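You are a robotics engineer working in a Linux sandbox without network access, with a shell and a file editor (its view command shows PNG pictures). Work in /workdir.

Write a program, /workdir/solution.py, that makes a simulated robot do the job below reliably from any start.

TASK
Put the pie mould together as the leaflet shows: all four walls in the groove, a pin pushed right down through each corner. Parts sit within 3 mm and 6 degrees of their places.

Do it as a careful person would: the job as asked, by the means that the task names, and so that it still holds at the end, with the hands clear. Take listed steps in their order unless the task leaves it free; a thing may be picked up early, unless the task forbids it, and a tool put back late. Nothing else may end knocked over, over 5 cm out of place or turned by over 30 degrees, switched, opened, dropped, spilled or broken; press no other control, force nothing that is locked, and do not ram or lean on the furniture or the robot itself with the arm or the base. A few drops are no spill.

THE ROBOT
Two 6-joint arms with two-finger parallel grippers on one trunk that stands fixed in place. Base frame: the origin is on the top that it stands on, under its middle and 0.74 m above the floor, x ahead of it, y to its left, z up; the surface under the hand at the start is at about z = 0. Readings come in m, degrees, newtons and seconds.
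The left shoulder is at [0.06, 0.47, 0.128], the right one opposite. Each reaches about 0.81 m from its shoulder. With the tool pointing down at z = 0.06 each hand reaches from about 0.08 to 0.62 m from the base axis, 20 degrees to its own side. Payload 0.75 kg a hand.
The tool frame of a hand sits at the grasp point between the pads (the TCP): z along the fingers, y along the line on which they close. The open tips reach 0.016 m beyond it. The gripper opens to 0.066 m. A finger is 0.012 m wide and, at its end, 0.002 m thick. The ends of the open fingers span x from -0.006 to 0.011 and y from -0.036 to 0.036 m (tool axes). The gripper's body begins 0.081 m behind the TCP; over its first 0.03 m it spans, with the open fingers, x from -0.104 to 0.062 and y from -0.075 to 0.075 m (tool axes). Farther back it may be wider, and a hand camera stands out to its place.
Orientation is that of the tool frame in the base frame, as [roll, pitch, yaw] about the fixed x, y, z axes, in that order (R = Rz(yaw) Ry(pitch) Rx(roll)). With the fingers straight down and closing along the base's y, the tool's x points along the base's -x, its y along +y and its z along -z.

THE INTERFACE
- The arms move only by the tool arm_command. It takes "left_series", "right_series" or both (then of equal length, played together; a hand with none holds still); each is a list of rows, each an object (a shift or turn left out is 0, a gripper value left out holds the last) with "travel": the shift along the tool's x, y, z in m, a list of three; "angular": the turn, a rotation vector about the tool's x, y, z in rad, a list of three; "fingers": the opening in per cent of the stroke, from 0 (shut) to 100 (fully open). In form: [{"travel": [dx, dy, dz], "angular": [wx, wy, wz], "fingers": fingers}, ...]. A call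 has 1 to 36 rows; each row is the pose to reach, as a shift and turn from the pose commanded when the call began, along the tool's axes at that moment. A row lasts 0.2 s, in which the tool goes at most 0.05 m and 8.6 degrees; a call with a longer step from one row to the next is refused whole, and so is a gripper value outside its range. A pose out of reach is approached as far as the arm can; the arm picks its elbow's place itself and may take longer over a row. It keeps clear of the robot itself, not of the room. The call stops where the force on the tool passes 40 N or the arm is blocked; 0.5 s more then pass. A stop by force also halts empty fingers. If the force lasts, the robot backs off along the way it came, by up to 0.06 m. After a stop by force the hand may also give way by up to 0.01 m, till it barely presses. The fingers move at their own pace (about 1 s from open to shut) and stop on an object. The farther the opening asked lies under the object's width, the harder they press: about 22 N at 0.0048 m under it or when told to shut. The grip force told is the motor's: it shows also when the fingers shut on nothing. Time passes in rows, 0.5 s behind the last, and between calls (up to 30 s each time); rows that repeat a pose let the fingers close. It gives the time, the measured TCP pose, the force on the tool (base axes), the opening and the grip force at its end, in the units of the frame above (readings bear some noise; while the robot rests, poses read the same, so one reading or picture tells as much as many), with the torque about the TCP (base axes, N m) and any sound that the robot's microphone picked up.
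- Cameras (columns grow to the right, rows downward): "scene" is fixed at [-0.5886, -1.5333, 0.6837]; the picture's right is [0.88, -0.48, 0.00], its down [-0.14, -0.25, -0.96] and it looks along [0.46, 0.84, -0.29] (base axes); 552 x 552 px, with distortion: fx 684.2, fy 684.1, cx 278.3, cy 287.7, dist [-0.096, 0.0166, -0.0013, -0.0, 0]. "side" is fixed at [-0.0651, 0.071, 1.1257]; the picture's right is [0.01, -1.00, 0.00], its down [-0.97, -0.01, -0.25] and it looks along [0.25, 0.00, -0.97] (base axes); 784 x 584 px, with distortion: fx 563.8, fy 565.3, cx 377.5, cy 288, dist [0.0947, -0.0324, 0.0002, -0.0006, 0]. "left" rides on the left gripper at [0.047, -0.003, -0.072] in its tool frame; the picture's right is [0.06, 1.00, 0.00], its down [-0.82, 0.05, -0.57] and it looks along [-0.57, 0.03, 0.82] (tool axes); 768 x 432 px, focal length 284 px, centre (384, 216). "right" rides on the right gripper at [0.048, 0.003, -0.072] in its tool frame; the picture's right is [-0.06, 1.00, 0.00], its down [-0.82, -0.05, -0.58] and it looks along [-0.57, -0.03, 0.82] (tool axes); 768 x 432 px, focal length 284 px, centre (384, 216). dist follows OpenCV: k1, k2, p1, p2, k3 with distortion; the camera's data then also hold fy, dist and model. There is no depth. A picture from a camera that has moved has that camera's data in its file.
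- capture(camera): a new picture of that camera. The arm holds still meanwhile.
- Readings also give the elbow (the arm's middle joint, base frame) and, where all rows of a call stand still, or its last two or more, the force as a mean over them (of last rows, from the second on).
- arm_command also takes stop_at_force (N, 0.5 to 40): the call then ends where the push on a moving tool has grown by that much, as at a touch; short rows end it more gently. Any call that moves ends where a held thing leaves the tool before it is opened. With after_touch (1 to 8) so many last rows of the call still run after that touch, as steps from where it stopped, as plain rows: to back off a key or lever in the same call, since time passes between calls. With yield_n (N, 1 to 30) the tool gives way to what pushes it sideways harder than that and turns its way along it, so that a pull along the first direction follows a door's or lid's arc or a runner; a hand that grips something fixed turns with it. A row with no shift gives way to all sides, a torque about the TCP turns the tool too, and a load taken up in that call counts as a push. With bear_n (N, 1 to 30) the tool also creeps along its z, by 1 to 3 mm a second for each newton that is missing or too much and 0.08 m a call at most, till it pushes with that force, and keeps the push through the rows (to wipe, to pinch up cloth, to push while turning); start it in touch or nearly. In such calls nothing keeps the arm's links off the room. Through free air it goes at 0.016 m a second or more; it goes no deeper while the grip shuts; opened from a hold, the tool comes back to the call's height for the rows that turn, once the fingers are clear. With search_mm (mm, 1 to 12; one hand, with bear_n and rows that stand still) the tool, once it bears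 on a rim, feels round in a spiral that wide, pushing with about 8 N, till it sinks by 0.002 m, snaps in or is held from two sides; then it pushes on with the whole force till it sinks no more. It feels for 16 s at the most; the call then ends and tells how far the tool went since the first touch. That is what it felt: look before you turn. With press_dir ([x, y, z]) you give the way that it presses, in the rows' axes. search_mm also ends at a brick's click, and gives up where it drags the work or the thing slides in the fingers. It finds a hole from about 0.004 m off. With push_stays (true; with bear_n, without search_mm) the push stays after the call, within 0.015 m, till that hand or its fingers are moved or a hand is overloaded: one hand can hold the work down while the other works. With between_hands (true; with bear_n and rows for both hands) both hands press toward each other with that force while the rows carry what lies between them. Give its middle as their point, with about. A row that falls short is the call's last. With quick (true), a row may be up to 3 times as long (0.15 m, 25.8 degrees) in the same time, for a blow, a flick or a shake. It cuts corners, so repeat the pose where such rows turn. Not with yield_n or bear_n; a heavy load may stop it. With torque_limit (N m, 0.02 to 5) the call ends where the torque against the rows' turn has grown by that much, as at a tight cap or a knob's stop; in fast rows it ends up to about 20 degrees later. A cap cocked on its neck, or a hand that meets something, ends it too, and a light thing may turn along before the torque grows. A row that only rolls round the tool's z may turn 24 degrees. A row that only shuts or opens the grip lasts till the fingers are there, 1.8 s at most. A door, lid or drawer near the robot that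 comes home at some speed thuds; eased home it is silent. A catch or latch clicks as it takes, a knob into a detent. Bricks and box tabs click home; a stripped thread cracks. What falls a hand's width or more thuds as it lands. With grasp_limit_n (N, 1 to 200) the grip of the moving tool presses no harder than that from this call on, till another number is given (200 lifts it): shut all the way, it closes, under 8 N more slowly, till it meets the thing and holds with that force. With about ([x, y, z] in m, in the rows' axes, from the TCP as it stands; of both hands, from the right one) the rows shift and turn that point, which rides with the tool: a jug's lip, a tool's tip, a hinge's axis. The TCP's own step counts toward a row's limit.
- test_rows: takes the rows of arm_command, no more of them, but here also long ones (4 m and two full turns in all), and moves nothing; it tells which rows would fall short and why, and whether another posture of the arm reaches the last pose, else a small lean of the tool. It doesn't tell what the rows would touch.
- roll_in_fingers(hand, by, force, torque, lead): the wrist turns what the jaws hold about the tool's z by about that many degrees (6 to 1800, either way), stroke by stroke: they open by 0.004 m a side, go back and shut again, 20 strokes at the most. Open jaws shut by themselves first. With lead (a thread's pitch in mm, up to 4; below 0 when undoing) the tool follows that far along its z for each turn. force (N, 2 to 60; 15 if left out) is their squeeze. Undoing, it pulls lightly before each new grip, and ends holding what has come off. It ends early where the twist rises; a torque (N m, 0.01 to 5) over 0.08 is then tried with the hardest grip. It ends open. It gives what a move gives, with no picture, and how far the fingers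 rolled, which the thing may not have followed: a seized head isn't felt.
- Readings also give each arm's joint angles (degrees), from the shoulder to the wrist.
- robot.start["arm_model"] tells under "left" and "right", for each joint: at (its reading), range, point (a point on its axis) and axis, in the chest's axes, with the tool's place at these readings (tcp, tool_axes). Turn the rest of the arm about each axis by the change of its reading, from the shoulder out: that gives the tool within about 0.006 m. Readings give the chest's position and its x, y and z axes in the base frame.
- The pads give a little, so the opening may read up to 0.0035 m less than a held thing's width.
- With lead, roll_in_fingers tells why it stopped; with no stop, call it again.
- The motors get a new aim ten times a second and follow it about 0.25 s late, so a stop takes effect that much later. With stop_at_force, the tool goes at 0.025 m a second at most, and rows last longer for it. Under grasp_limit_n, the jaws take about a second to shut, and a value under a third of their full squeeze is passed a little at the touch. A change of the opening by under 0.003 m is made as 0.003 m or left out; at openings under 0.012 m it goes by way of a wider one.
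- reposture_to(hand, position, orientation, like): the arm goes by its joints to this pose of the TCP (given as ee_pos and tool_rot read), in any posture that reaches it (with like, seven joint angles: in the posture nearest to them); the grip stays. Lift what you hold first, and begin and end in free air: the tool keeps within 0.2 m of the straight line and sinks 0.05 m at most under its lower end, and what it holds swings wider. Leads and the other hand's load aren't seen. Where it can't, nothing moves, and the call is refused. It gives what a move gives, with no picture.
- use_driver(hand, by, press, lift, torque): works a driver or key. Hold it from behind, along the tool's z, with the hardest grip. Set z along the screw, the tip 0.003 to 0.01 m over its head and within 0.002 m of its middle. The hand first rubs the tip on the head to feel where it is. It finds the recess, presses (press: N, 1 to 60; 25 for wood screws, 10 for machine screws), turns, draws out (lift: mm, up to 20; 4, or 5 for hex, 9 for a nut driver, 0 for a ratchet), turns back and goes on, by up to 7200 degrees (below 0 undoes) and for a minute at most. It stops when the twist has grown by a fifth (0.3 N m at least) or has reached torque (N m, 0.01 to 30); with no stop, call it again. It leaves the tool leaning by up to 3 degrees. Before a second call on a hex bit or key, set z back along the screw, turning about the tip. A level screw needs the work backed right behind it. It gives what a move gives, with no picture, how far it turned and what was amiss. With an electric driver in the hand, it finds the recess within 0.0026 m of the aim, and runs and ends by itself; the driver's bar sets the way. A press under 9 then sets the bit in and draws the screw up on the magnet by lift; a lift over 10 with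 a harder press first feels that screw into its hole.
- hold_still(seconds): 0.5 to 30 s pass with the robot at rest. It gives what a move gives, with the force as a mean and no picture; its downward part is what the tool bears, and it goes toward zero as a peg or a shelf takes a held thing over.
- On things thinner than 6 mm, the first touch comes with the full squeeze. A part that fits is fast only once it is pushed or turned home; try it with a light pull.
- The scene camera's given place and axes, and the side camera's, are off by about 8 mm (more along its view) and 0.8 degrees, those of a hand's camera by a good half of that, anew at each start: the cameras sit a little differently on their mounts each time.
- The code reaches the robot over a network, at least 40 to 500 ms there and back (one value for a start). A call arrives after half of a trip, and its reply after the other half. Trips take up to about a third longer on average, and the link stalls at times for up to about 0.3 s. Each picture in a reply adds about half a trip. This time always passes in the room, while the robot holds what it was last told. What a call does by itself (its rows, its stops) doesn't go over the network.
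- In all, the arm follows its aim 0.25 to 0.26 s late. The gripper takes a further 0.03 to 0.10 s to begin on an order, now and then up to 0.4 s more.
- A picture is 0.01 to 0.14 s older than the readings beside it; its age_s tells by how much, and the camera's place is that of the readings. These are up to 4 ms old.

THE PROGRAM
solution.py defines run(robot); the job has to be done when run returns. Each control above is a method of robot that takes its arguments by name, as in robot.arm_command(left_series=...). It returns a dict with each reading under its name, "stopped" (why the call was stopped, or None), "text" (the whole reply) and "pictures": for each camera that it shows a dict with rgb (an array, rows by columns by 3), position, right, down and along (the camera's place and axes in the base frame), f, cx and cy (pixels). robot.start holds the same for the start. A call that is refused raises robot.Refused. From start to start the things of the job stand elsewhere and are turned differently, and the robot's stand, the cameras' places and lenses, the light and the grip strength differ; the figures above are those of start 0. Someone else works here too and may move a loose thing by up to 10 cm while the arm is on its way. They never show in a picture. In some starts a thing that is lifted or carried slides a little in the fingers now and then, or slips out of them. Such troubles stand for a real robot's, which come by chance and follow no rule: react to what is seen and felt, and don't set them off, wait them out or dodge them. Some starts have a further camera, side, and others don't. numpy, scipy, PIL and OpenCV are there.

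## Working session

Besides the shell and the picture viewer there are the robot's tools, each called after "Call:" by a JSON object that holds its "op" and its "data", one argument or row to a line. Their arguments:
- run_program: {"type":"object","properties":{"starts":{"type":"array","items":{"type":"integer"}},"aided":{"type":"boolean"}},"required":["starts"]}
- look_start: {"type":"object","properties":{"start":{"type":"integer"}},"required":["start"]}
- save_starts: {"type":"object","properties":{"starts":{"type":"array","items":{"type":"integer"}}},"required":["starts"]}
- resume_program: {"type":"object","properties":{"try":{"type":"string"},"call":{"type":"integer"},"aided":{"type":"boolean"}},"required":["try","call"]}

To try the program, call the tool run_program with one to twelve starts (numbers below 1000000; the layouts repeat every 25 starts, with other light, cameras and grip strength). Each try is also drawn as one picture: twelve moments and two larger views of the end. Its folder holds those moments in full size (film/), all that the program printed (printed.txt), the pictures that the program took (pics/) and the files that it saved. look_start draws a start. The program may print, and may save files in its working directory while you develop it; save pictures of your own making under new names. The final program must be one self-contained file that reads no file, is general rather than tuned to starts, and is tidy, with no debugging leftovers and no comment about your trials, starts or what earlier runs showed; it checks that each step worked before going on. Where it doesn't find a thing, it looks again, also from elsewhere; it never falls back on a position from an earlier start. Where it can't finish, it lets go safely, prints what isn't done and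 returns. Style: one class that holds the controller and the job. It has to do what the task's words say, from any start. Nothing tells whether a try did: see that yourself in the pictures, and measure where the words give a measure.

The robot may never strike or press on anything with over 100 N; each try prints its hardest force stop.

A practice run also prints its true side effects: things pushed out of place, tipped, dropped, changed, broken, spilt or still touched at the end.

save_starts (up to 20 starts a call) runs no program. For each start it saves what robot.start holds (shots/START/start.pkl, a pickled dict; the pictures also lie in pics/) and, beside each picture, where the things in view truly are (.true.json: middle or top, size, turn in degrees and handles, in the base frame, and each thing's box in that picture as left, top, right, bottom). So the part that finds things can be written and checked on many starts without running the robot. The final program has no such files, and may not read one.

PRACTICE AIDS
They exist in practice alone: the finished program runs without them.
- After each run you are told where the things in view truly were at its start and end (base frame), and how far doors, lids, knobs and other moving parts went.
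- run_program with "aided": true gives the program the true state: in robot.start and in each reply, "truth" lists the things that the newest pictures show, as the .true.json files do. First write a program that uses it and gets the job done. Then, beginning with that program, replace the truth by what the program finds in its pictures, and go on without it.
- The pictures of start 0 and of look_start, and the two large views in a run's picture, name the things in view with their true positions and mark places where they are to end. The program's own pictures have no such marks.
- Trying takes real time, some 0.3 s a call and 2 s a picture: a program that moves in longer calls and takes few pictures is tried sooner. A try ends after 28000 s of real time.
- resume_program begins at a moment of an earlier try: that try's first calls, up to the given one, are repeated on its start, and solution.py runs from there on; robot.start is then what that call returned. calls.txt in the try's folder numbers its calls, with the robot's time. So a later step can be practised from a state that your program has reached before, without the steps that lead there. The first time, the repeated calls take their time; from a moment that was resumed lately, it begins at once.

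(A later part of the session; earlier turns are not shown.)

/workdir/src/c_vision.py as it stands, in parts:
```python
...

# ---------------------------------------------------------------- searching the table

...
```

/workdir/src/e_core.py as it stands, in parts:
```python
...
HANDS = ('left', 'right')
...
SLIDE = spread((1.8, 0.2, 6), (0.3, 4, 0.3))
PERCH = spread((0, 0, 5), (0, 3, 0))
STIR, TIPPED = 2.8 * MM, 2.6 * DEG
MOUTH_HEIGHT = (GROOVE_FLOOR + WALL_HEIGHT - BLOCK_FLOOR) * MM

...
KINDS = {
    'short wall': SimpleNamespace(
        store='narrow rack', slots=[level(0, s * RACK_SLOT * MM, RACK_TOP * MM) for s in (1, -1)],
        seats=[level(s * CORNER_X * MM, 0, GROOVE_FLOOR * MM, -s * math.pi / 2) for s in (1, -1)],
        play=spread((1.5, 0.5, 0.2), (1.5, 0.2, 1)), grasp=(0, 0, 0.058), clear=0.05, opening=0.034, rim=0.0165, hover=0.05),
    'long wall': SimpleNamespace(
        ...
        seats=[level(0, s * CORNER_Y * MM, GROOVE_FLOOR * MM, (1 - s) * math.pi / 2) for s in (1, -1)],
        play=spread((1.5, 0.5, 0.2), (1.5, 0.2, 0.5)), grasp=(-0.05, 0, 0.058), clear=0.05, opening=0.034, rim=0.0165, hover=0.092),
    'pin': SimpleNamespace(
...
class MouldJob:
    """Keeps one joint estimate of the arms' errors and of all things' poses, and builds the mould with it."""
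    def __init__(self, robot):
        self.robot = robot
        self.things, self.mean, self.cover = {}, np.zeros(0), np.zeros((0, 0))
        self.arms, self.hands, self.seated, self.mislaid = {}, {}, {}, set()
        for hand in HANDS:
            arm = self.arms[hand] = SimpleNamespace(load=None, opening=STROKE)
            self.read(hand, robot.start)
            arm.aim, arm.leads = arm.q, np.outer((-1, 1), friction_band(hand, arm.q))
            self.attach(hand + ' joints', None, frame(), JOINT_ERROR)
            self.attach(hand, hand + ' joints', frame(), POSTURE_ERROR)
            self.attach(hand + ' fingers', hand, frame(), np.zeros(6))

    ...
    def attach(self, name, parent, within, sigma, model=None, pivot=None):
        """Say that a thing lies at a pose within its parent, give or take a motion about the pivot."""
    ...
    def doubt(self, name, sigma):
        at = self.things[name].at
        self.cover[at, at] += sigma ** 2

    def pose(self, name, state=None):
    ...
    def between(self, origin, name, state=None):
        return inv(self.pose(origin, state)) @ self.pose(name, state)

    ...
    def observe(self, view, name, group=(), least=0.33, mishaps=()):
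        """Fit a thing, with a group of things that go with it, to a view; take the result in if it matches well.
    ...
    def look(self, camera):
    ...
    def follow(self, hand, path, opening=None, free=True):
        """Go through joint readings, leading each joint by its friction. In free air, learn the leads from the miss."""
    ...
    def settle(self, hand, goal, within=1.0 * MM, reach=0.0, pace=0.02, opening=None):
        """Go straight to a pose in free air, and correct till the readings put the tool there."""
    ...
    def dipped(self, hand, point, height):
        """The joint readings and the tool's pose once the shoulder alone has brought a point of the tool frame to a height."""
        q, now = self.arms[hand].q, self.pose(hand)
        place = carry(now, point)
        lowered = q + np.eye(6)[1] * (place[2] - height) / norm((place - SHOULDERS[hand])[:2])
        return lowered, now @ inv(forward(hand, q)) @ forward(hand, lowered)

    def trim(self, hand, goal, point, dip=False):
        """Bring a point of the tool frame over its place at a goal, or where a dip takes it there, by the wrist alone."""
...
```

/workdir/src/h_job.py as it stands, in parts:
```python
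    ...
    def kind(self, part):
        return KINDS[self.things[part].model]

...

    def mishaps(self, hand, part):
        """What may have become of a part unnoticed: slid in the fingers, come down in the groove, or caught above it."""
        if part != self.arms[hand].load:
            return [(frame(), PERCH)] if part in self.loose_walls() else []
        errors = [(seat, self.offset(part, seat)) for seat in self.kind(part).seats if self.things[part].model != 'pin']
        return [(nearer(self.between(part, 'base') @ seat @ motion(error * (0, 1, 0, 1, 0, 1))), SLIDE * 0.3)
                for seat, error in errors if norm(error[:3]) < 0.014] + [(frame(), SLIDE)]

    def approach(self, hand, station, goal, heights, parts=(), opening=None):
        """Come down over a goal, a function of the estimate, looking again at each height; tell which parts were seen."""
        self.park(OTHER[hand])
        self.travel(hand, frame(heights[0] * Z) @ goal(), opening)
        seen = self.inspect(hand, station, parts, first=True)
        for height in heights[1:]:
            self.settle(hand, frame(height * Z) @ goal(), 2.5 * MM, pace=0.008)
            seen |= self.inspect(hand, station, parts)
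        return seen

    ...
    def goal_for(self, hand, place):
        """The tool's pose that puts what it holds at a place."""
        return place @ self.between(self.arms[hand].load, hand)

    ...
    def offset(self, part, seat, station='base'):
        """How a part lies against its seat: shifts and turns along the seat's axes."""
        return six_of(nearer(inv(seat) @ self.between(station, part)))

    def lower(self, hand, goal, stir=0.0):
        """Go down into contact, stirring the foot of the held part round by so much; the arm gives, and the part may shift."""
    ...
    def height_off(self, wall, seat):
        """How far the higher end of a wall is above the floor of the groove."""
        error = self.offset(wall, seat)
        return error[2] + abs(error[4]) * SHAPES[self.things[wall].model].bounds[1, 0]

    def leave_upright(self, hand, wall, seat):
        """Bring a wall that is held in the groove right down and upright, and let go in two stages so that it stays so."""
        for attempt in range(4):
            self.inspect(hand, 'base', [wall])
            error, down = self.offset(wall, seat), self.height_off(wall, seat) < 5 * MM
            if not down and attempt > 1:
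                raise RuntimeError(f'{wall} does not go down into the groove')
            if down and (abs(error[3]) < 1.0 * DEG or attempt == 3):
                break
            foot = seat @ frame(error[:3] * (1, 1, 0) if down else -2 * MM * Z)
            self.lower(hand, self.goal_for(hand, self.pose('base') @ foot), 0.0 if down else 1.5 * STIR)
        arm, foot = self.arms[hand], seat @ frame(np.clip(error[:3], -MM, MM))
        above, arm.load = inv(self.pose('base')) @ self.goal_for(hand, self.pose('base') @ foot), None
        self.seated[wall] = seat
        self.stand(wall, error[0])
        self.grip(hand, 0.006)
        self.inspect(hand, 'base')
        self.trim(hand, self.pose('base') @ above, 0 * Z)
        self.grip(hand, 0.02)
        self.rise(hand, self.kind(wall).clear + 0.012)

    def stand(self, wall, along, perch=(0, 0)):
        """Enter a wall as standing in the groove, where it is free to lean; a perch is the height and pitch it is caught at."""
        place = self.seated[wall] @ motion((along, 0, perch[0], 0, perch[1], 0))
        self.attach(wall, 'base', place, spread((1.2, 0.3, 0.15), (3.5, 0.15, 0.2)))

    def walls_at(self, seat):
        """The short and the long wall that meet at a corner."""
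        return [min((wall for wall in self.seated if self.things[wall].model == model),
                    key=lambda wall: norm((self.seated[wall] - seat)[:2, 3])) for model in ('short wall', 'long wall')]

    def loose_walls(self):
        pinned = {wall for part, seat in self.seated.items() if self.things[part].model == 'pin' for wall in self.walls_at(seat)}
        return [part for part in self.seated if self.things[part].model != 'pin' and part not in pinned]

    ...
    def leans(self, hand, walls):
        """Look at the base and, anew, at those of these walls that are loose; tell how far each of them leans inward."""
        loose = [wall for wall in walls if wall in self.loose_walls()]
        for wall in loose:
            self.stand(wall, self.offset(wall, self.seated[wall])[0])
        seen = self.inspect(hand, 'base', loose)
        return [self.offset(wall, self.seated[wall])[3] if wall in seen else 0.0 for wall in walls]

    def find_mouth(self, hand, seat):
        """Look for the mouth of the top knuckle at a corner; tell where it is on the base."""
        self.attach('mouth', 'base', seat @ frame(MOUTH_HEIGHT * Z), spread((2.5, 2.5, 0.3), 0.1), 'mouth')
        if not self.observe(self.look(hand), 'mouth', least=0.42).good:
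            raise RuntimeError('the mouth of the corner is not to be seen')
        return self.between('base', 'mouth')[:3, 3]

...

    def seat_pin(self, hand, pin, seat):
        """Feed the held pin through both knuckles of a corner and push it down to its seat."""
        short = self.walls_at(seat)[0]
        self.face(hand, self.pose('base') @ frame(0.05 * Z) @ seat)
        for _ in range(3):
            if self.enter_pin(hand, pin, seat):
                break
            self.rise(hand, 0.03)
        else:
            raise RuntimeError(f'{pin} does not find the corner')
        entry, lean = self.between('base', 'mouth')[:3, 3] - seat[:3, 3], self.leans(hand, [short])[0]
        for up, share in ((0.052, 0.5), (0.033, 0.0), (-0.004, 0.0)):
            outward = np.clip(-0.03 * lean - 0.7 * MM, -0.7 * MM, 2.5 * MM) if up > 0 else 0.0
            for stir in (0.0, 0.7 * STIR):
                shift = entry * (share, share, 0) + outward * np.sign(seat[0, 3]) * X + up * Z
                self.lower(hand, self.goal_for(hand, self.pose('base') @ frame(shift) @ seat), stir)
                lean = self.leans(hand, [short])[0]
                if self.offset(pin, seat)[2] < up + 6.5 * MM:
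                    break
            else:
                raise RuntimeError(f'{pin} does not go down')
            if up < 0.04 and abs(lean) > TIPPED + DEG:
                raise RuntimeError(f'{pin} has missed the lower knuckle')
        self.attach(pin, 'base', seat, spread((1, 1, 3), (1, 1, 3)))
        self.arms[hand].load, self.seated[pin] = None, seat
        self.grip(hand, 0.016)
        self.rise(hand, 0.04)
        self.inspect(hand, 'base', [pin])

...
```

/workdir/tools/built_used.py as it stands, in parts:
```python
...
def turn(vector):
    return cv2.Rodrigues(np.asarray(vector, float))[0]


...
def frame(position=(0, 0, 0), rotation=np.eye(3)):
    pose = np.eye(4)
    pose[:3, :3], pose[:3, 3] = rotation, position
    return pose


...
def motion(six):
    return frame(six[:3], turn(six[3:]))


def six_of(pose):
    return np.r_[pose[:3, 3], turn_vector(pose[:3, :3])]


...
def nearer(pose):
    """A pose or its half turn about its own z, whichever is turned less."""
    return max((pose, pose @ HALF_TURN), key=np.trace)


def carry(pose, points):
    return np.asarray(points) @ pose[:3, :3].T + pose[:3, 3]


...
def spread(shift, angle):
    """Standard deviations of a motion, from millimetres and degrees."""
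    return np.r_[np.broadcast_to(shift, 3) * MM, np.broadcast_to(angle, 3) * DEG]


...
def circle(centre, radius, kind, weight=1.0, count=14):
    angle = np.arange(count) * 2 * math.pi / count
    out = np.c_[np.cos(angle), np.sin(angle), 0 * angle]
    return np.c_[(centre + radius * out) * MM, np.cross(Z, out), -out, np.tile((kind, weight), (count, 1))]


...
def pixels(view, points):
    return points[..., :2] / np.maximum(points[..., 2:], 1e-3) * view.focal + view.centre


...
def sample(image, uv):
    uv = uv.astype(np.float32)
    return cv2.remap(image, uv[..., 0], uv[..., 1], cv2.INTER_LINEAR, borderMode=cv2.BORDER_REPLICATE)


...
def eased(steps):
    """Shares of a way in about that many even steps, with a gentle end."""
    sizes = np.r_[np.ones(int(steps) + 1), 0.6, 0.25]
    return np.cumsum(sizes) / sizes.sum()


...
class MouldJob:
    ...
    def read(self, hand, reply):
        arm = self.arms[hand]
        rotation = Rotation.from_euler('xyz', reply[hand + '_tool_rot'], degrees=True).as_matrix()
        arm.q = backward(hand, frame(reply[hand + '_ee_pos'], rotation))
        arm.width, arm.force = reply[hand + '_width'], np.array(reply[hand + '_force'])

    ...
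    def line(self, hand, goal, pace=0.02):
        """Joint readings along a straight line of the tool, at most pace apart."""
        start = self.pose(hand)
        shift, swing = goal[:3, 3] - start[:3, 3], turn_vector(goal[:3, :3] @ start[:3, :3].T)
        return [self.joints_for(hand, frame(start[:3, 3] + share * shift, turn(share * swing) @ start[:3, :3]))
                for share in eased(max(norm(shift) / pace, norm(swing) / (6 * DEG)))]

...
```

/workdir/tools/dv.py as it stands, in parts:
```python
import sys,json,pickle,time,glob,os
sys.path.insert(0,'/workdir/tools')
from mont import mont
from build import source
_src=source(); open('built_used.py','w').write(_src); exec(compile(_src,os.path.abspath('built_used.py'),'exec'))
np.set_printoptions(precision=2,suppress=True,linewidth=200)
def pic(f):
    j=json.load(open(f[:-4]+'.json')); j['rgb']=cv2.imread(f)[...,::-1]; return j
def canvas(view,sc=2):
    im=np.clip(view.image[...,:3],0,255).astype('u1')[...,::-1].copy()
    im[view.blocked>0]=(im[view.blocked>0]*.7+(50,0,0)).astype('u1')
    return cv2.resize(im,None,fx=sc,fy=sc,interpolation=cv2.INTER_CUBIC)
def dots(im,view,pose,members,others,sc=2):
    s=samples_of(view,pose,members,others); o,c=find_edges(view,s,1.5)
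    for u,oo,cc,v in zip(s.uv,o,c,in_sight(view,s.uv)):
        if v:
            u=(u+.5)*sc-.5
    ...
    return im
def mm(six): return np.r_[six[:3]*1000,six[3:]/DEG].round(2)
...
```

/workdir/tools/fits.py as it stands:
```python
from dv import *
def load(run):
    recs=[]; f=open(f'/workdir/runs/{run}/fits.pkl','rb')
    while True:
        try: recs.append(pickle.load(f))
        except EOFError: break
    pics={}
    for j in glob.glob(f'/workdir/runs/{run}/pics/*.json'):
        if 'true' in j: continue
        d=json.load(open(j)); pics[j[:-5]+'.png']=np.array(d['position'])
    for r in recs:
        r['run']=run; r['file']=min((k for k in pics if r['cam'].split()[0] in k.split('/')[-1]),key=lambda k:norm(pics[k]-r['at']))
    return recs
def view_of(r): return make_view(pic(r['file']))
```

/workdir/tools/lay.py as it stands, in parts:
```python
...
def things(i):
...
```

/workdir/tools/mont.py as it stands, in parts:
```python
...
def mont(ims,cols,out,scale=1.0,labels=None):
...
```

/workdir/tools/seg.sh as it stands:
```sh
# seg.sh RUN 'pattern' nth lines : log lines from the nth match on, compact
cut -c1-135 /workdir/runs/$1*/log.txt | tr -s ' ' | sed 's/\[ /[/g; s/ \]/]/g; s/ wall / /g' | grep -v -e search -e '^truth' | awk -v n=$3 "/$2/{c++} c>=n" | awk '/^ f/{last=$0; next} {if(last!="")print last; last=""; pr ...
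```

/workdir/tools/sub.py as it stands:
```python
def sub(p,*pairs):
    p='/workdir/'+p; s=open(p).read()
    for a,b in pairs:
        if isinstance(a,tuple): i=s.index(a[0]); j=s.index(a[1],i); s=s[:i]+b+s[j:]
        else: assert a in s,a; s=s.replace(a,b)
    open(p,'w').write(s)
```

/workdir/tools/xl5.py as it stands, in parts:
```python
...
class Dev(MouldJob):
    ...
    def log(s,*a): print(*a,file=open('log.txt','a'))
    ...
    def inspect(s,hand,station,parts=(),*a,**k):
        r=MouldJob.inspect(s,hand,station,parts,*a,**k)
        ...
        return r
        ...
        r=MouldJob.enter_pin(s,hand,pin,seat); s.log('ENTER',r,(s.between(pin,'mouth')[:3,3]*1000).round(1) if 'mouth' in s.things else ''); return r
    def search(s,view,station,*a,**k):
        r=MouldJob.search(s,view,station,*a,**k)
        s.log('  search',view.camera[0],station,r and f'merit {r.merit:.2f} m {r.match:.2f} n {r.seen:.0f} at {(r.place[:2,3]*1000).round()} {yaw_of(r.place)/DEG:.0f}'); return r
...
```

View /workdir/view/a.png

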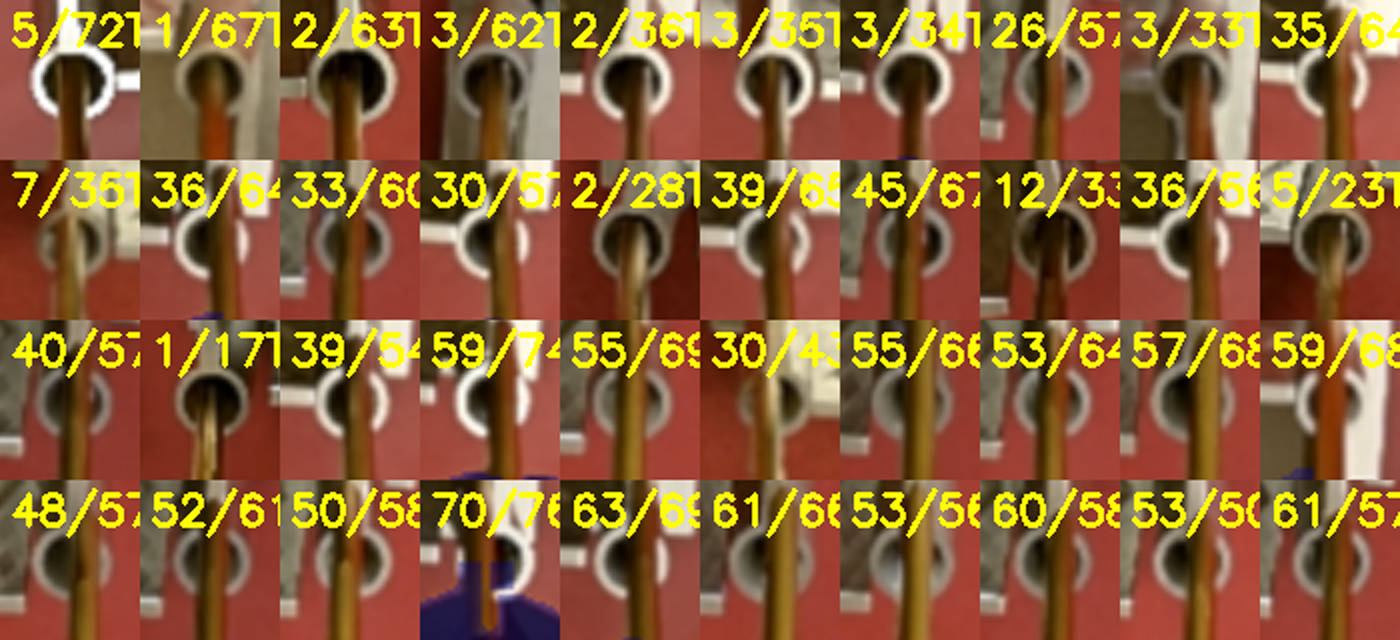

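```bash
cd /workdir/tools; cat > t42.py <<'E'
from fits import *
# held-pin measurements: crops with the fitted point marked
def recs(pat):
    out=[]
    for d in sorted(glob.glob(f'/workdir/runs/{pat}')):
        R=load(d.split('/')[-1])
        out+=[r for r in R if r['name'].startswith('pin ') and r['name']!='pin block' and r['step']=='seat_pin' and r['parent'] in HANDS]
    return out
def crop(v,pose,size=(70,100)):
    u=(pixels(v,carry(pose,PIN_POINT*MM*Z))*2+.5).astype(int); im=canvas(v)
    for s in (-1,1): cv2.line(im,(u[0]+s*14,u[1]-4),(u[0]+s*30,u[1]-4),(0,255,0),1)
    return cv2.copyMakeBorder(im,100,100,100,100,0)[u[1]+30:u[1]+160,u[0]+70:u[0]+130]
if __name__=='__main__':
    R=recs('031_start6[28]'); print(len(R))
    mont([crop(view_of(r),r['result']) for r in R],16,'/workdir/view/a.png',1.5,[f"{r['n']}" for r in R])
    print([(r['n'],*mm(six_of(inv(r['pose'])@r['result']))[[2,4]].round().astype(int).tolist()) for r in R])
E
python t42.py
```

```text
39
[(66, -1, 0), (76, -1, 0), (91, -1, 4), (96, 0, -1), (101, -1, 2), (107, -1, 0), (112, 0, -3), (117, -1, 0), (123, 0, 0), (128, 0, 0), (133, 0, 0), (139, 0, 0), (148, 0, -3), (162, 1, -1), (176, 2, -4), (181, 1, -2), (186, 0, -1), (192, 0, -1), (197, 1, -5), (207, 1, -6), (221, -1, -1), (236, -1, -1), (239, -2, -1), (71, -1, 0), (81, -1, 2), (96, -1, 3), (101, 0, 1), (106, 0, 0), (112, 0, 1), (117, 0, 2), (122, 1, -1), (128, 0, -2), (133, 1, -3), (141, 0, 3), (146, 0, 0), (151, 0, -2), (157, 0, -5), (171, -1, 1), (185, -1, 0)]
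```

View /workdir/view/a.png

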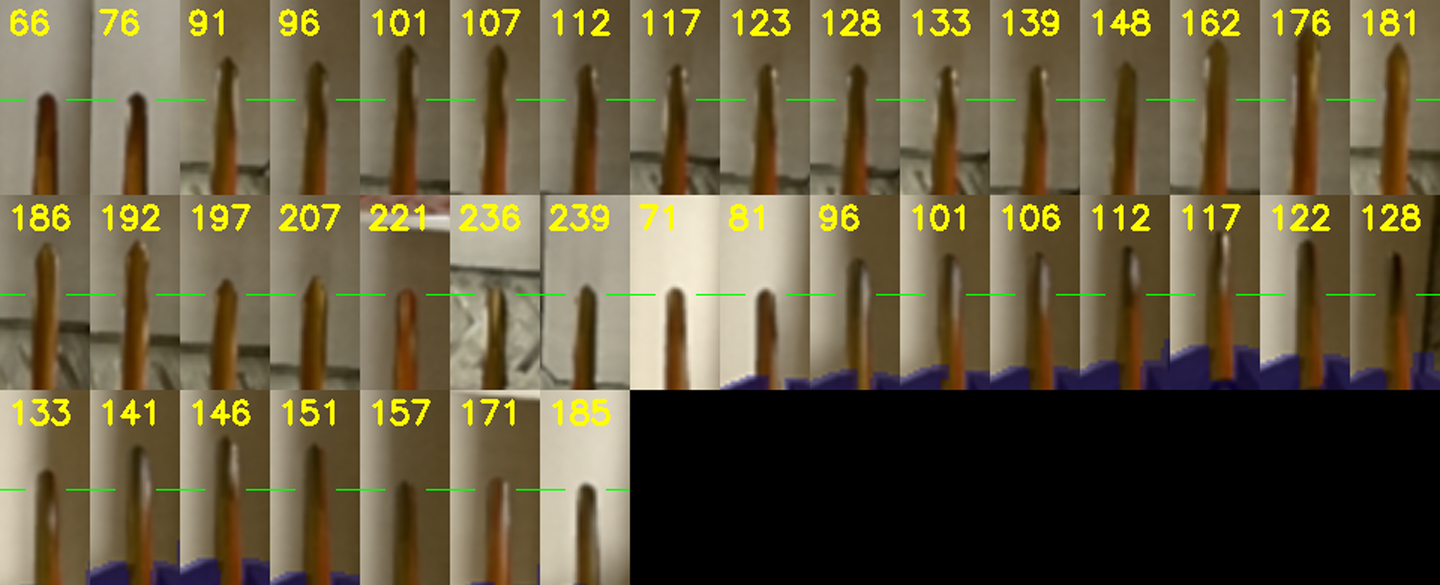

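```bash
cd /workdir/tools; cat > t43.py <<'E'
from t42 import *
def ridge(view,pose):
    tip,collar=pixels(view,carry(pose,np.outer((PIN_POINT,PIN_SHAFT),Z)*MM))
    along=(tip-collar)/norm(tip-collar); steps=np.arange(-24,33,1.0); across=np.linspace(-6,6,13)
    strip=sample(view.image,tip+steps[:,None,None]*along+across[:,None]*along[::-1]*(1,-1))
    strip=cv2.blur(strip,(1,3))
    flanks=np.linspace(strip[:,:2].mean(1),strip[:,-2:].mean(1),13,axis=1)
    d=strip-flanks; light=d[...,:3].mean(2)/(flanks[...,:3].mean(2)+14)*70
    r=np.hypot(0.6*light,d[...,3])[:,4:9].mean(1)
    return steps,r,tip,along
def end(view,pose):
    steps,r,tip,along=ridge(view,pose)
    e=np.clip(np.log(r/TH),-1,1); c=np.cumsum(e); i=c.argmax()
    return steps[i],r,tip,along,min(c[i]-c[max(i-8,0)],c[i]-c[min(i+8,len(c)-1)])
TH=7
if __name__=='__main__':
    R=recs(sys.argv[1]); ims=[];labs=[]
    for r in R:
        v=view_of(r); s,rr,tip,along,q=end(v,r['result']); u=((tip+s*along)*2+.5).astype(int); im=canvas(v)
        for k in (-1,1): cv2.line(im,(u[0]+k*14,u[1]),(u[0]+k*30,u[1]),(0,255,0),1)
        ims.append(cv2.copyMakeBorder(im,100,100,100,100,0)[u[1]+50:u[1]+140,u[0]+72:u[0]+128]); labs.append(f'{s:.0f},{q:.0f}')
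    print(len(R)); mont(ims,19,'/workdir/view/a.png',1.4,labs)
E
python t43.py '03[12]_start*'
```

```text
86
```

View /workdir/view/a.png

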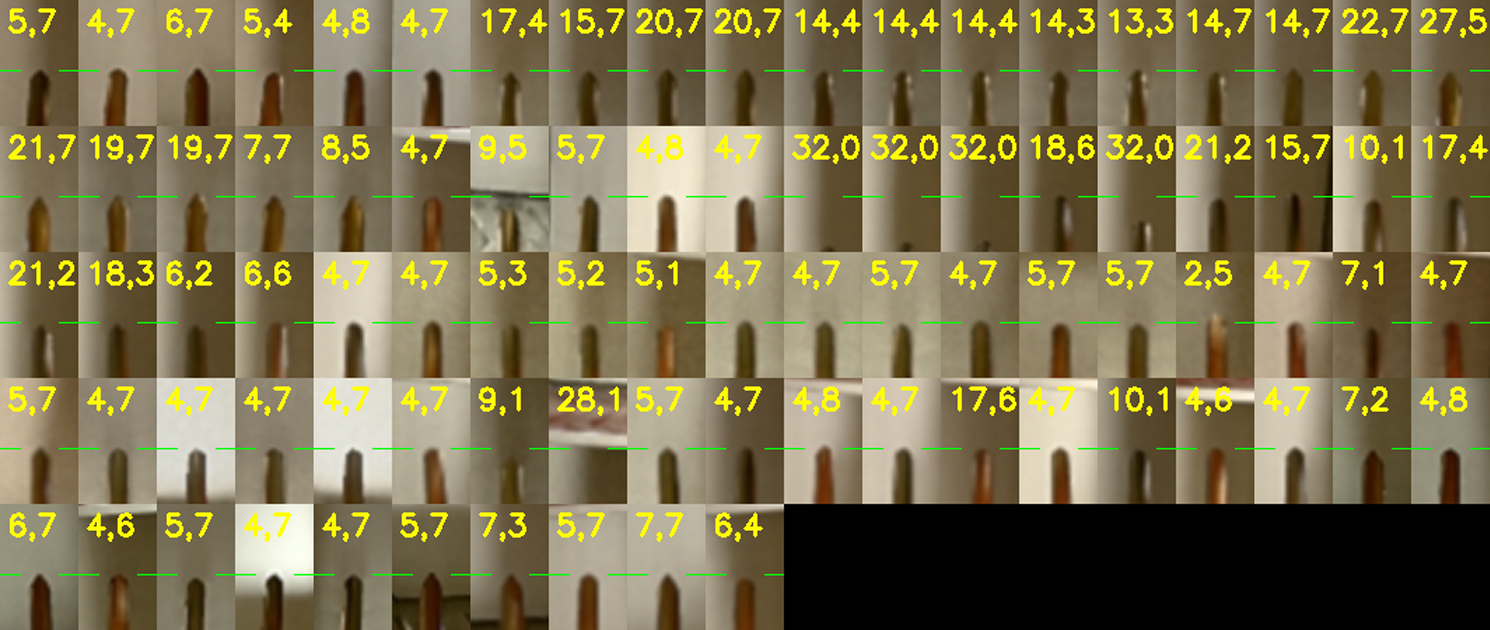

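```bash
cd /workdir/tools; python - <<'E'
s=open('t43.py').read()
i=s.index("    flanks=np.lin"); j=s.index("    return steps")
s=s[:i]+'''    strip=np.dstack([42*np.log(strip[...,:3].mean(2)+14),strip[...,3]])
    flanks=np.array([strip[:,:2].mean(1),strip[:,-2:].mean(1)])[:,:,None]
    d=strip[:,4:9]-np.clip(strip[:,4:9],flanks.min(0),flanks.max(0))
    r=norm(d,axis=2).mean(1)+1e-3
'''+s[j:]
s=s.replace('TH=7','TH=3.5').replace("R=recs(sys.argv[1]);","R=recs(sys.argv[1])+[r for d in glob.glob('/workdir/runs/032_start[56]*') for r in load(d.split('/')[-1]) if r['name'][:4]=='pin ' and r['step']=='fetch' and r['parent'] in HANDS];")
open('t43.py','w').write(s)
E
python t43.py '03[12]_start*'
```

```text
106
```

View /workdir/view/a.png

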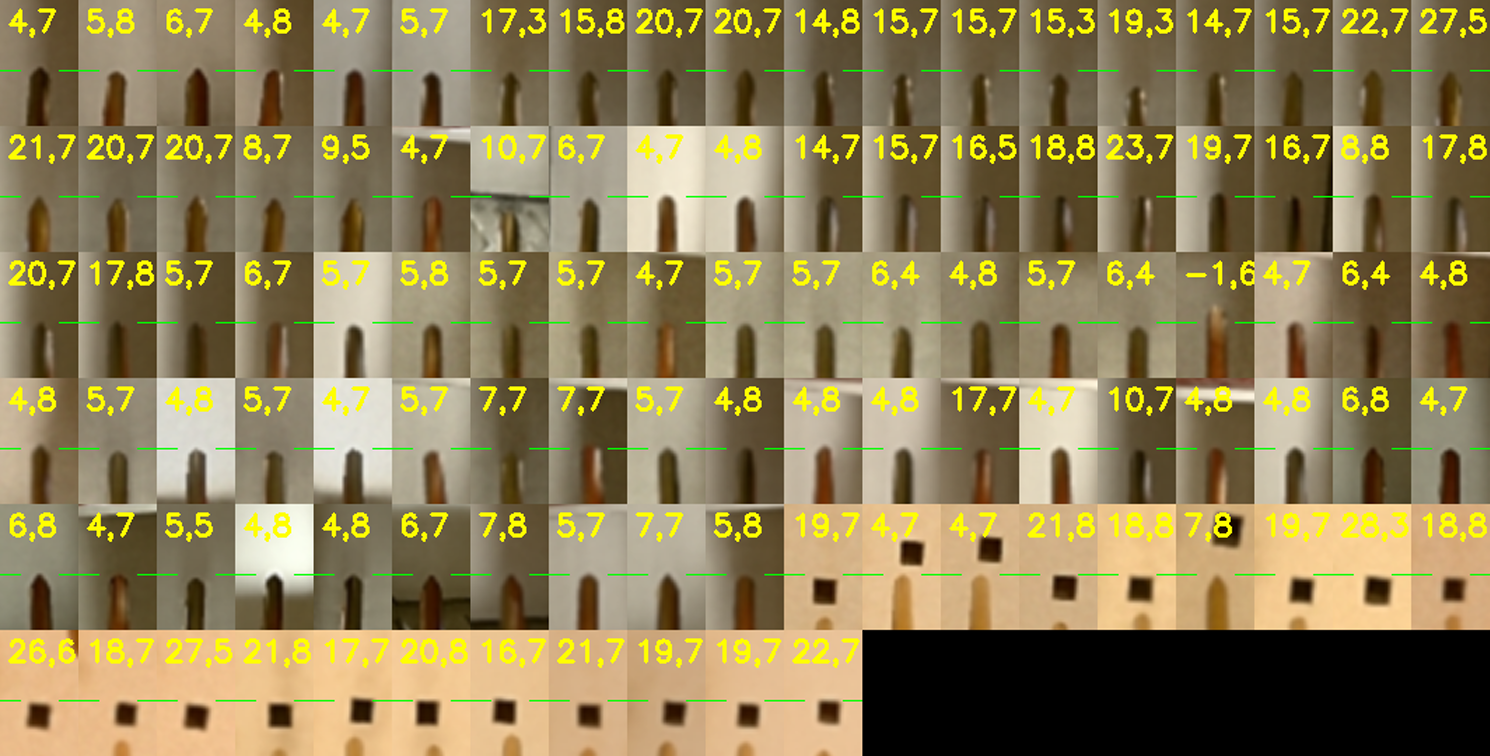

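```bash
cd /workdir; cat > /tmp/e2.py <<'E'
import sys; sys.path.insert(0,'/workdir/tools')
from sub import sub
sub('src/c_vision.py',("# ---------------------------------------------------------------- searching the table",'''def pin_swing(view, pose):
    """The turn about its eye that takes a pin's point to where the shaft is seen to end; None if that is unclear.

    The shaft mirrors its surroundings, so it is told only by differing from the plain ground on both its sides."""
    def swing(angle):
        return frame(PIN_EYE * MM * Z) @ frame(rotation=turn(Y * angle)) @ frame(-PIN_EYE * MM * Z)

    point, collar = pixels(view, carry(pose, np.outer((PIN_POINT, PIN_SHAFT), Z) * MM))
    along, steps = (point - collar) / norm(point - collar), np.arange(-28.0, 37.0)
    strip = sample(view.image, point + steps[:, None, None] * along + np.arange(-6, 7)[:, None] * along[::-1] * (1, -1))
    strip = cv2.blur(np.dstack([42 * np.log(strip[..., :3].mean(2) + 14), strip[..., 3]]), (1, 3))
    sides = np.array([strip[:, :2].mean(1), strip[:, -2:].mean(1)])[:, :, None]
    ridge = norm(strip[:, 4:9] - np.clip(strip[:, 4:9], sides.min(0), sides.max(0)), axis=2).mean(1)
    evidence = np.log(np.clip(ridge / 3.5, 1 / math.e, math.e)).cumsum()
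    end = evidence.argmax()
    if evidence[end] - evidence[np.clip((end - 8, end + 8), 0, len(steps) - 1)].max() < 3.5:
        return None
    rate = (pixels(view, carry(pose @ swing(DEG), PIN_POINT * MM * Z)) - point) @ along / DEG
    return swing((steps[end] - 4.5) / rate)


def threaded(view, mouth):
    """Whether brass crosses the rim of a mouth on the hand's side only: a pin that stands in front of it crosses both."""
    rim = pixels(view, carry(mouth, circle(0 * Z, (KNUCKLE_RADIUS + MOUTH_RADIUS) / 2, ANY, count=48)[:, :3]))
    yellow = sample(view.image, rim[None])[0, :, 3]
    yellow = np.min([np.roll(yellow, step) for step in (-1, 0, 1)], 0) - np.median(yellow)
    upper = rim[:, 1] < rim[:, 1].mean()
    return yellow[upper].max() < min(19, yellow[~upper].max() - 6)


# ---------------------------------------------------------------- searching the table'''))
sub('src/h_job.py',
(("    def find_mouth","    def seat_pin"),'''    def find_mouth(self, view, seat):
        """Find the mouth of the top knuckle at a corner; tell how far it is from the point of a seated pin."""
        self.attach('mouth', 'base', seat @ frame(MOUTH_HEIGHT * Z), spread((2.5, 2.5, 0.3), 0.1), 'mouth')
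        if not self.observe(view, 'mouth', least=0.42).good:
            raise RuntimeError('the mouth of the corner is not to be seen')
        return (self.between('base', 'mouth') - seat)[:3, 3]

    def measure_pin(self, hand, pin, seat):
        """Hold the pin in front of the base's plain floor, and find how it hangs in the fingers."""
        facing = -(inv(self.pose('base')) @ self.goal_for(hand, self.pose('base') @ seat))[0, 0]
        for x, y in np.random.default_rng(self.looks).uniform((0.35, 0.6), (0.6, 1.0), (3, 2)):
            over = frame((-x * seat[0, 3] - 0.03 * facing, -y * seat[1, 3], 0)) @ seat
            self.doubt(pin, SLIDE * 0.3)
            if pin in self.approach(hand, 'base', lambda: self.goal_for(hand, self.pose('base') @ over), (0.107,), [pin]):
                view = self.look(hand)
                swing = pin_swing(view, self.between(view.camera, pin))
                if swing is not None:
                    self.things[pin].after = self.things[pin].after @ swing
                    return
        raise RuntimeError(f'the point of {pin} is not to be seen')

    def enter_pin(self, hand, pin, seat):
        """Dip the point of the held pin into the top knuckle of a corner; tell whether it went in."""
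        def goal(shift):
            return self.goal_for(hand, self.pose('base') @ frame(shift) @ seat)

        self.measure_pin(hand, pin, seat)
        self.settle(hand, goal(0.104 * Z), 2.5 * MM, pace=0.012)
        if abs(self.leans(hand, self.walls_at(seat))[1]) > TIPPED + 0.6 * DEG:
            raise RuntimeError('a long wall has tipped')
        self.follow(hand, self.line(hand, goal(self.find_mouth(self.look(hand), seat) * (1, 1, 0) + 0.088 * Z), 0.004))
        entry = goal(self.find_mouth(self.look(hand), seat) + np.sign(seat[:3, 3]) * (-0.7 * MM, 0.7 * MM, 0))
        point = self.between(hand, pin)[:3, 3]
        self.trim(hand, entry, point, dip=True)
        q, lowered = self.arms[hand].q, self.dipped(hand, point, carry(entry, point)[2] - 0.012)[0]
        self.follow(hand, [q + share * (lowered - q) for share in eased(7)], free=False)
        view = self.look(hand)
        self.find_mouth(view, seat)
        mouth = self.between(pin, 'mouth')[:3, 3]
        return norm(mouth[:2]) < 4 * MM and mouth[2] > 6.5 * MM and threaded(view, self.between(view.camera, 'mouth'))

'''),
("        for x, y in np.random.default_rng(self.looks).uniform((0.35, 0.6), (0.6, 1.0), (3, 2)):\n","        for x, y in itertools.islice(self.backdrops, 3):\n"),
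)
sub('src/e_core.py',("        for hand in HANDS:\n            arm = self.arms","        self.backdrops = itertools.cycle(((0.45, 0.7), (0.6, 1.0), (0.35, 0.9), (0.7, 0.6)))\n        for hand in HANDS:\n            arm = self.arms"))
sub('tools/xl5.py',("    def search(s","""    def measure_pin(s,hand,pin,seat):
        a=s.between(hand,pin); MouldJob.measure_pin(s,hand,pin,seat); s.log('SWING',mm(six_of(inv(a)@s.between(hand,pin))).round(1))
    def search(s"""))
E
python /tmp/e2.py; grep -e '>> s' -e TILTS -e '>> fetch' -e 'grip . (0.006' -e MISHAP runs/032_start58/log.txt | cut -c1-170 | sed "s/\[[-0-9., ]*\], //g" | uniq -c | grep -v grip | head -70 | tr -s ' ' | tr '\n' ';'
```

```text
 1 >> slide_base left #10; 1 >> fetch left short wall 1 #29; 1 >> seat_wall left short wall 1 #47; 1 TILTS [('short', 0)]; 1 >> fetch left short wall 2 #67; 1 >> seat_wall left short wall 2 #81; 1 TILTS [('short', 0), ('short', 3)]; 1 MISHAP short wall 1; 1 MISHAP short wall 2; 1 TILTS [('short', 0), ('short', 3)]; 1 >> fetch right long wall 1 #117; 1 >> seat_wall right long wall 1 #128; 1 MISHAP long wall 1; 1 TILTS [('short', 9), ('short', 6), ('long ', 3)]; 1 MISHAP short wall 1; 1 MISHAP short wall 2; 1 MISHAP long wall 1; 1 TILTS [('short', 9), ('short', 6), ('long ', 3)]; 1 >> straighten long wall 1 #159; 3 MISHAP long wall 1; 1 TILTS [('short', 8), ('short', 6), ('long ', 3)]; 1 MISHAP short wall 1; 1 MISHAP short wall 2; 1 MISHAP long wall 1; 1 TILTS [('short', 8), ('short', 6), ('long ', 3)]; 1 >> straighten long wall 1 #178; 2 MISHAP long wall 1; 1 TILTS [('short', 10), ('short', 4), ('long ', 4)]; 1 MISHAP short wall 1; 1 MISHAP short wall 2; 1 MISHAP long wall 1; 1 TILTS [('short', 10), ('short', 4), ('long ', 4)]; 1 >> straighten long wall 1 #200; 3 MISHAP long wall 1;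 1 TILTS [('short', 10), ('short', 4), ('long ', 3)]; 1 MISHAP short wall 1; 1 MISHAP short wall 2; 1 MISHAP long wall 1; 1 TILTS [('short', 10), ('short', 4), ('long ', 3)]; 1 >> straighten long wall 1 #220; 2 MISHAP long wall 1; 1 TILTS [('short', 10), ('short', 3), ('long ', 3)]; 1 MISHAP short wall 1; 1 MISHAP short wall 2; 1 MISHAP long wall 1; 1 TILTS [('short', 10), ('short', 3), ('long ', 3)]; 1 >> straighten long wall 1 #240; 3 MISHAP long wall 1; 1 TILTS [('short', 9), ('short', 2), ('long ', 3)]; 1 >> fetch right long wall 2 #260; 1 >> seat_wall right long wall 2 #273; 2 TILTS [('short', 6), ('long ', 0), ('short', 6), ('long ', 0)]; 1 >> straighten short wall 1 #306; 2 TILTS [('short', 6), ('long ', 0), ('short', 0), ('long ', 0)]; 1 >> straighten short wall 2 #320; 2 TILTS [('short', 0), ('long ', 0), ('short', 0), ('long ', 0)]; 1 >> fetch left pin 1 #339; 1 >> seat_pin left pin 1 #351; 1 TILTS [('short', 0), ('long ', 0), ('short', 0), ('long ', 0)]; 1 >> fetch left pin 2 #376; 1 >> seat_pin left pin 2 #389; 1 >> fetch left pin 3 #410; 1 >> seat_pin left pin 3 #425; 1 >> fetch left pin 4 #446; 1 >> seat_pin left pin 4 #461;
```

```bash
cd /workdir; sh tools/seg.sh 032_start58 '>> seat_wall' 3 75 | grep -v 'r base' | tail -56; grep -e TILTS runs/032_start58/log.txt | sed -n '5,8p'; grep -m1 -e 'mould' runs/032_start58/log.txt | cut -c1-80
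```

```text
 f r 3 err [1.1 0.5 -1.3 -0.2 -0.1 -0.2] [-1. -2.8 -1.5] 0.0022 z 0.085 e 79 
 o35 r long 1 m 0.65 n 124 |x| 0.2 d [0. 0. -0. 0. -0. -0.] 
REL long 1 [-1.9 8.1 18.6 1.2 0. -0.3]
 f r 3 err [-0.2 0.2 -0.6 0. 0.2 -0.] [-0.7 -3.4 0.] 0.0022 z 0.084 e 79 
 trim [-0.2 0.2 -2.6 -1.5 -0.1 -0.]
 f r 7 err [3.8 -3. -0.2 -0.6 -0.1 -0.4] [-0.9 -4.4 -1.5] 0.0022 z 0.084 e 79 
 MISHAP long 1
 o36 r long 1 m 0.61 n 130 |x| 1.7 d [0.4 0.4 -0.4 0. -0.3 -0.5] 
REL long 1 [-2. 4.8 16.9 0.8 -0.4 -0.9]
 f r 3 err [-0.4 0.5 0.1 0. 0.1 0.1] [-0.5 -0.7 -1.3] 0.0022 z 0.084 e 79 
 trim [-0.4 0.5 0.7 -0.5 0.4 0.1]
 f r 5 err [1.4 2.5 3.6 0.8 0. -0.2] [0. -0.2 1.3] 0.0022 z 0.068 e 82 
 o37 r long 1 m 0.60 n 135 |x| 0.5 d [-0. -0.4 0.1 0. -0.1 0.4] 
REL long 1 [-2.2 -0.2 2.6 -0.3 0.3 0.1]
 grip r (0.006,) 0.0064 [-0.9 -2. -1.1]
 f r 3 err [0.6 0.5 0.1 0.1 -0.2 -0.1] [0.2 0.6 0.1] 0.0064 z 0.065 e 82 
 trim [0.4 0.4 -1.1 0.2 0.1 -0.1]
 grip r (0.02,) 0.0195 [1. 0.7 0.7]
 f r 10 err [-2. -3. -4.8 -0.7 0.4 0.4] [0. 0.2 -2.2] 0.0195 z 0.123 e 75 
TILTS [('short', [0.272, 0.102, 0.044], 9), ('short', [0.097, 0.021, 0.044], 6), ('long ', [0.2, 0.028, 0.049], 3)]
>> oversee right ['short 1', 'short 2', 'long 1'] #156
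 f r 7 err [-3.2 -0.2 -0.4 0.3 0.2 0.9] [-0.7 -5.1 -1.4] 0.0659 z 0.191 e 55 
 MISHAP short 1
 o39 r short 1 m 0.70 n 98 |x| 1.7 d [0.3 0.2 2.4 -5.2 -0.1 -0.1] 
 MISHAP short 2
 o39 r short 2 m 0.70 n 82 |x| 1.6 d [0.2 -0. 5.9 -3.8 0.3 0.] 
 MISHAP long 1
 o39 r long 1 m 0.83 n 166 |x| 2.2 d [-0. -0. 8.4 -0.1 2.1 0.3] 
REL short 1 [-0.7 0.1 2.1 -5.2 -0.2 -0.1]
REL short 2 [0.2 -0. 5.6 -3.9 0.4 0.]
REL long 1 [-2.2 -0. 8.2 -0.1 2.1 0.2]
TILTS [('short', [0.272, 0.102, 0.044], 9), ('short', [0.097, 0.021, 0.044], 6), ('long ', [0.2, 0.028, 0.049], 3)]
>> straighten long 1 #159
 f r 7 err [-1. 0.8 1.9 -0.1 0.2 -0.4] [0.1 4.5 -0.7] 0.044 z 0.127 e 70 
 MISHAP long 1
 o40 r long 1 m 0.69 n 175 |x| 1.3 d [-0.8 0.1 -0.1 -0.5 -0.1 0.1] 
REL long 1 [-2.9 0. 8.3 -0.4 1.8 0.3]
 f r 10 err [-0.3 -0.4 0.8 -0.2 -0.1 0.] [-0.2 0.3 1.3] 0.044 z 0.065 e 79 
 MISHAP long 1
 o41 r long 1 m 0.61 n 130 |x| 1.8 d [0. 0. -8.4 0.1 -0.4 -0.] 
REL long 1 [-3.2 0. -0.2 -0.3 1.6 0.3]
 f r 3 err [0.1 -0.2 -0.2 0. -0. -0.3] [-0.6 -1.7 0.3] 0.044 z 0.062 e 79 
 trim [0. -0.3 -2.2 -0.1 -1.4 -0.2]
 grip r (0, 6) 0.0022 [-0.3 -0.5 1.7]
 MISHAP long 1
 o42 r long 1 m 0.67 n 98 |x| 1.0 d [3.8 -0. 1.8 -0.1 -1.9 -0.] 
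REL long 1 [0.8 0.8 2.2 0.6 -0.1 -0.7]
 grip r (0.006,) 0.0064 [-0.3 -0.5 -0.9]
 f r 3 err [-0.4 -0.8 0.1 -0.3 0.2 0.2] [-0.2 0.7 -0.5] 0.0066 z 0.062 e 79 
 trim [-0.3 -0.4 1.2 -1.4 -0.2 0.2]
 grip r (0.02,) 0.0196 [0.6 -0.1 0.]
 f r 10 err [-0.1 -0.5 -1.8 -0. 0.1 -0.1] [-0.5 -0.4 -1.6] 0.0196 z 0.122 e 73 
TILTS [('short', [0.272, 0.102, 0.044], 8), ('short', [0.097, 0.021, 0.044], 6), ('long ', [0.2, 0.028, 0.049], 3)]
>> oversee right ['short 1', 'short 2', 'long 1'] #175
 f r 7 err [1.4 -3. -3.4 -0. -0.3 -0.2] [-0.1 -4.9 -1.5] 0.0657 z 0.188 e 55 
 MISHAP short 1
TILTS [('short', [0.272, 0.102, 0.044], 9), ('short', [0.097, 0.021, 0.044], 6), ('long ', [0.2, 0.028, 0.049], 3)]
TILTS [('short', [0.272, 0.102, 0.044], 8), ('short', [0.097, 0.021, 0.044], 6), ('long ', [0.2, 0.028, 0.049], 3)]
TILTS [('short', [0.272, 0.102, 0.044], 8), ('short', [0.097, 0.021, 0.044], 6), ('long ', [0.2, 0.028, 0.049], 3)]
TILTS [('short', [0.273, 0.103, 0.044], 10), ('short', [0.097, 0.023, 0.044], 4), ('long ', [0.2, 0.03, 0.049], 4)]
truth  [('mould', [0.185, 0.066, 0.007], 24.0, 0), ('short', [0.269, 0.102, 0.04
```

```bash
cd /workdir; cat > /tmp/e3.py <<'E'
import sys; sys.path.insert(0,'/workdir/tools')
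from sub import sub
sub('src/h_job.py',
(("    def mishaps","    def approach"),'''    def mishaps(self, hand, part):
        """What may have become of a part unnoticed: slid in the fingers, come down in the groove, or caught above it."""
        held, mishaps = part == self.arms[hand].load, []
        seat = min(self.kind(part).seats, key=lambda seat: norm(self.offset(part, seat)[:3]))
        error = self.offset(part, seat)
        if self.things[part].model != 'pin' and norm(error[:3]) < 0.014 and (held or part in self.loose_walls()):
            for one, other in ((0, 0),) if held else itertools.product((0, GROOVE_DEPTH), repeat=2):
                pitch = (one - other) / (2 * self.kind(part).half)
                rest = seat @ motion(error * (0, 1, 0, 1, 0, 1) + (0, 0, (one + other) / 2, 0, pitch, 0))
                mishaps.append((nearer(self.between(part, 'base') @ rest), SLIDE * 0.3 if held else PERCH))
        return mishaps + [(frame(), SLIDE)] * held

'''),
("abs(error[4]) * SHAPES[self.things[wall].model].bounds[1, 0]","abs(error[4]) * self.kind(wall).half"),
(("        for attempt in range(4):\n            self.inspect(hand, 'base', [wall])","        arm, foot ="),'''        pull = 0.07 * (inv(seat) @ self.between('base', hand))[0, 3] if self.kind(wall) is KINDS['long wall'] else 0.0
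        for attempt in range(5):
            self.inspect(hand, 'base', [wall])
            error, down = self.offset(wall, seat), self.height_off(wall, seat) < 5.5 * MM
            if not down and attempt > 1:
                raise RuntimeError(f'{wall} does not go down into the groove')
            if down and not pull and (abs(error[3]) < 1.0 * DEG or attempt == 4):
                break
            if down:
                foot, pull = frame(error[:3] * (1, 1, 0) + pull * X), 0.0
            else:
                foot = frame(-2 * MM * Z)
            self.lower(hand, self.goal_for(hand, self.pose('base') @ seat @ foot), 0.0 if down else 1.5 * STIR)
'''),
('''        """Bring a wall that is held in the groove right down and upright, and let go in two stages so that it stays so."""''',
'''        """Bring a wall that is held in the groove right down and upright, and let go in two stages so that it stays so.

        The far end of a long wall is out of sight; pulling the wall against the near socket takes it off the far one."""'''),
("        self.stand(wall, error[0])\n","        self.stand(wall, np.clip(error[0], -MM, MM))\n"),
)
sub('src/e_core.py',("PERCH = spread((0, 0, 5), (0, 3, 0))","PERCH = spread((2, 0, 0.5), (0, 0.3, 0))"),
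("MOUTH_HEIGHT = ","GROOVE_DEPTH, MOUTH_HEIGHT = (BASE_TOP - GROOVE_FLOOR) * MM, "),
("grasp=(0, 0, 0.058),","half=0.0305, grasp=(0, 0, 0.058),"),("grasp=(-0.05, 0, 0.058),","half=0.0855, grasp=(-0.05, 0, 0.058),"))
E
python /tmp/e3.py; cat > solution.py <<'E'
import sys; sys.path.insert(0,'/workdir/tools')
from xl5 import *
def run(robot):
    r=robot.start; print(r['right_ee_pos'],r['right_tool_rot'],r['right_joint angles'])
    print([l for l in r['text'].split('\n') if 'reach' in l])
    t=robot.test_rows(right_series=[{'travel':[0,0,.02*k]} for k in range(1,7)])
    print(t['text'][:900])
E
```

```text
(no output)
```

Call:
{"op": "resume_program", "data": {
  "try": "031_start68",
  "call": 168,
  "aided": true
}}

```text
start 68: the program ran to its end; ended at 340 s after 1 calls; force stops 0; side effects: none; picture: runs/033_start68/film.png
truly, at the start (base frame, m): mould base middle [0.114, 0.137, 0.007], turned -11.0 degrees; short mould wall middle [0.093, 0.29, 0.052], turned 95.0 degrees; long mould wall middle [0.115, -0.26, 0.052], turned 63.0 degrees; short mould wall middle [0.033, 0.285, 0.052], turned 95.0 degrees; long mould wall middle [0.061, -0.232, 0.052], turned 63.0 degrees; corner pin middle [0.187, 0.284, 0.058], turned 58.0 degrees; corner pin middle [0.213, 0.321, 0.058], turned 58.0 degrees; corner pin middle [0.236, 0.36, 0.058], turned 58.0 degrees; corner pin middle [0.261, 0.401, 0.058], turned 58.0 degrees; pin block middle [0.224, 0.342, 0.018], turned 58.0 degrees; narrow rack middle [0.063, 0.287, 0.015], turned 95.0 degrees; wide rack middle [0.088, -0.246, 0.015], turned 63.0 degrees
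truly, at the end (base frame, m): mould base middle [0.105, 0.096, 0.007], turned -60.0 degrees; short mould wall middle [0.153, 0.013, 0.044], turned 30.0 degrees; long mould wall middle [0.115, -0.26, 0.052], turned 62.0 degrees; short mould wall middle [0.058, 0.18, 0.044], turned 30.0 degrees; long mould wall middle [0.074, 0.079, 0.044], turned 120.0 degrees; corner pin middle [0.187, 0.284, 0.058], turned 58.0 degrees; corner pin middle [0.213, 0.321, 0.058], turned 58.0 degrees; corner pin middle [0.236, 0.36, 0.058], turned 58.0 degrees; corner pin middle [0.261, 0.401, 0.058], turned 58.0 degrees; wide rack middle [0.089, -0.246, 0.015], turned 62.0 degrees; pin block middle [0.224, 0.342, 0.018], turned 58.0 degrees; narrow rack middle [0.062, 0.287, 0.015], turned 95.0 degrees
[0.0895, -0.2867, 0.1771] [-177.1, 17.7, -112.0] [91.2, -44.7, 0.0, 137.8, -10.1, 71.9, 25.5]
[]
every row is in reach
```

```bash
cd /workdir; cat > solution.py <<'E'
import sys; sys.path.insert(0,'/workdir/tools')
from xl5 import *
def run(robot):
    r=robot.start
    for k in range(2):
        t=robot.arm_command(right_series=[{'travel':[0,0,.005*k]} for k in range(1,9)])
        print(t['stopped'],t['right_ee_pos'],t['right_joint angles'],t['left_ee_pos'],[l[:300] for l in t['text'].split('\n') if not l.startswith(('left_','right_','chest','clock','truth'))][:4])
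E
sed -n '160,172p' runs/031_start68/calls.txt | tr '\n' ';'
```

```text
160 324.4 s arm_command;161 326.9 s arm_command;162 327.0 s capture;163 329.5 s arm_command;164 329.7 s capture;165 332.1 s capture;166 336.9 s arm_command;167 337.0 s capture;168 340.2 s arm_command;169 340.4 s capture;170 343.0 s arm_command;171 343.1 s capture;172 345.0 s arm_command;
```

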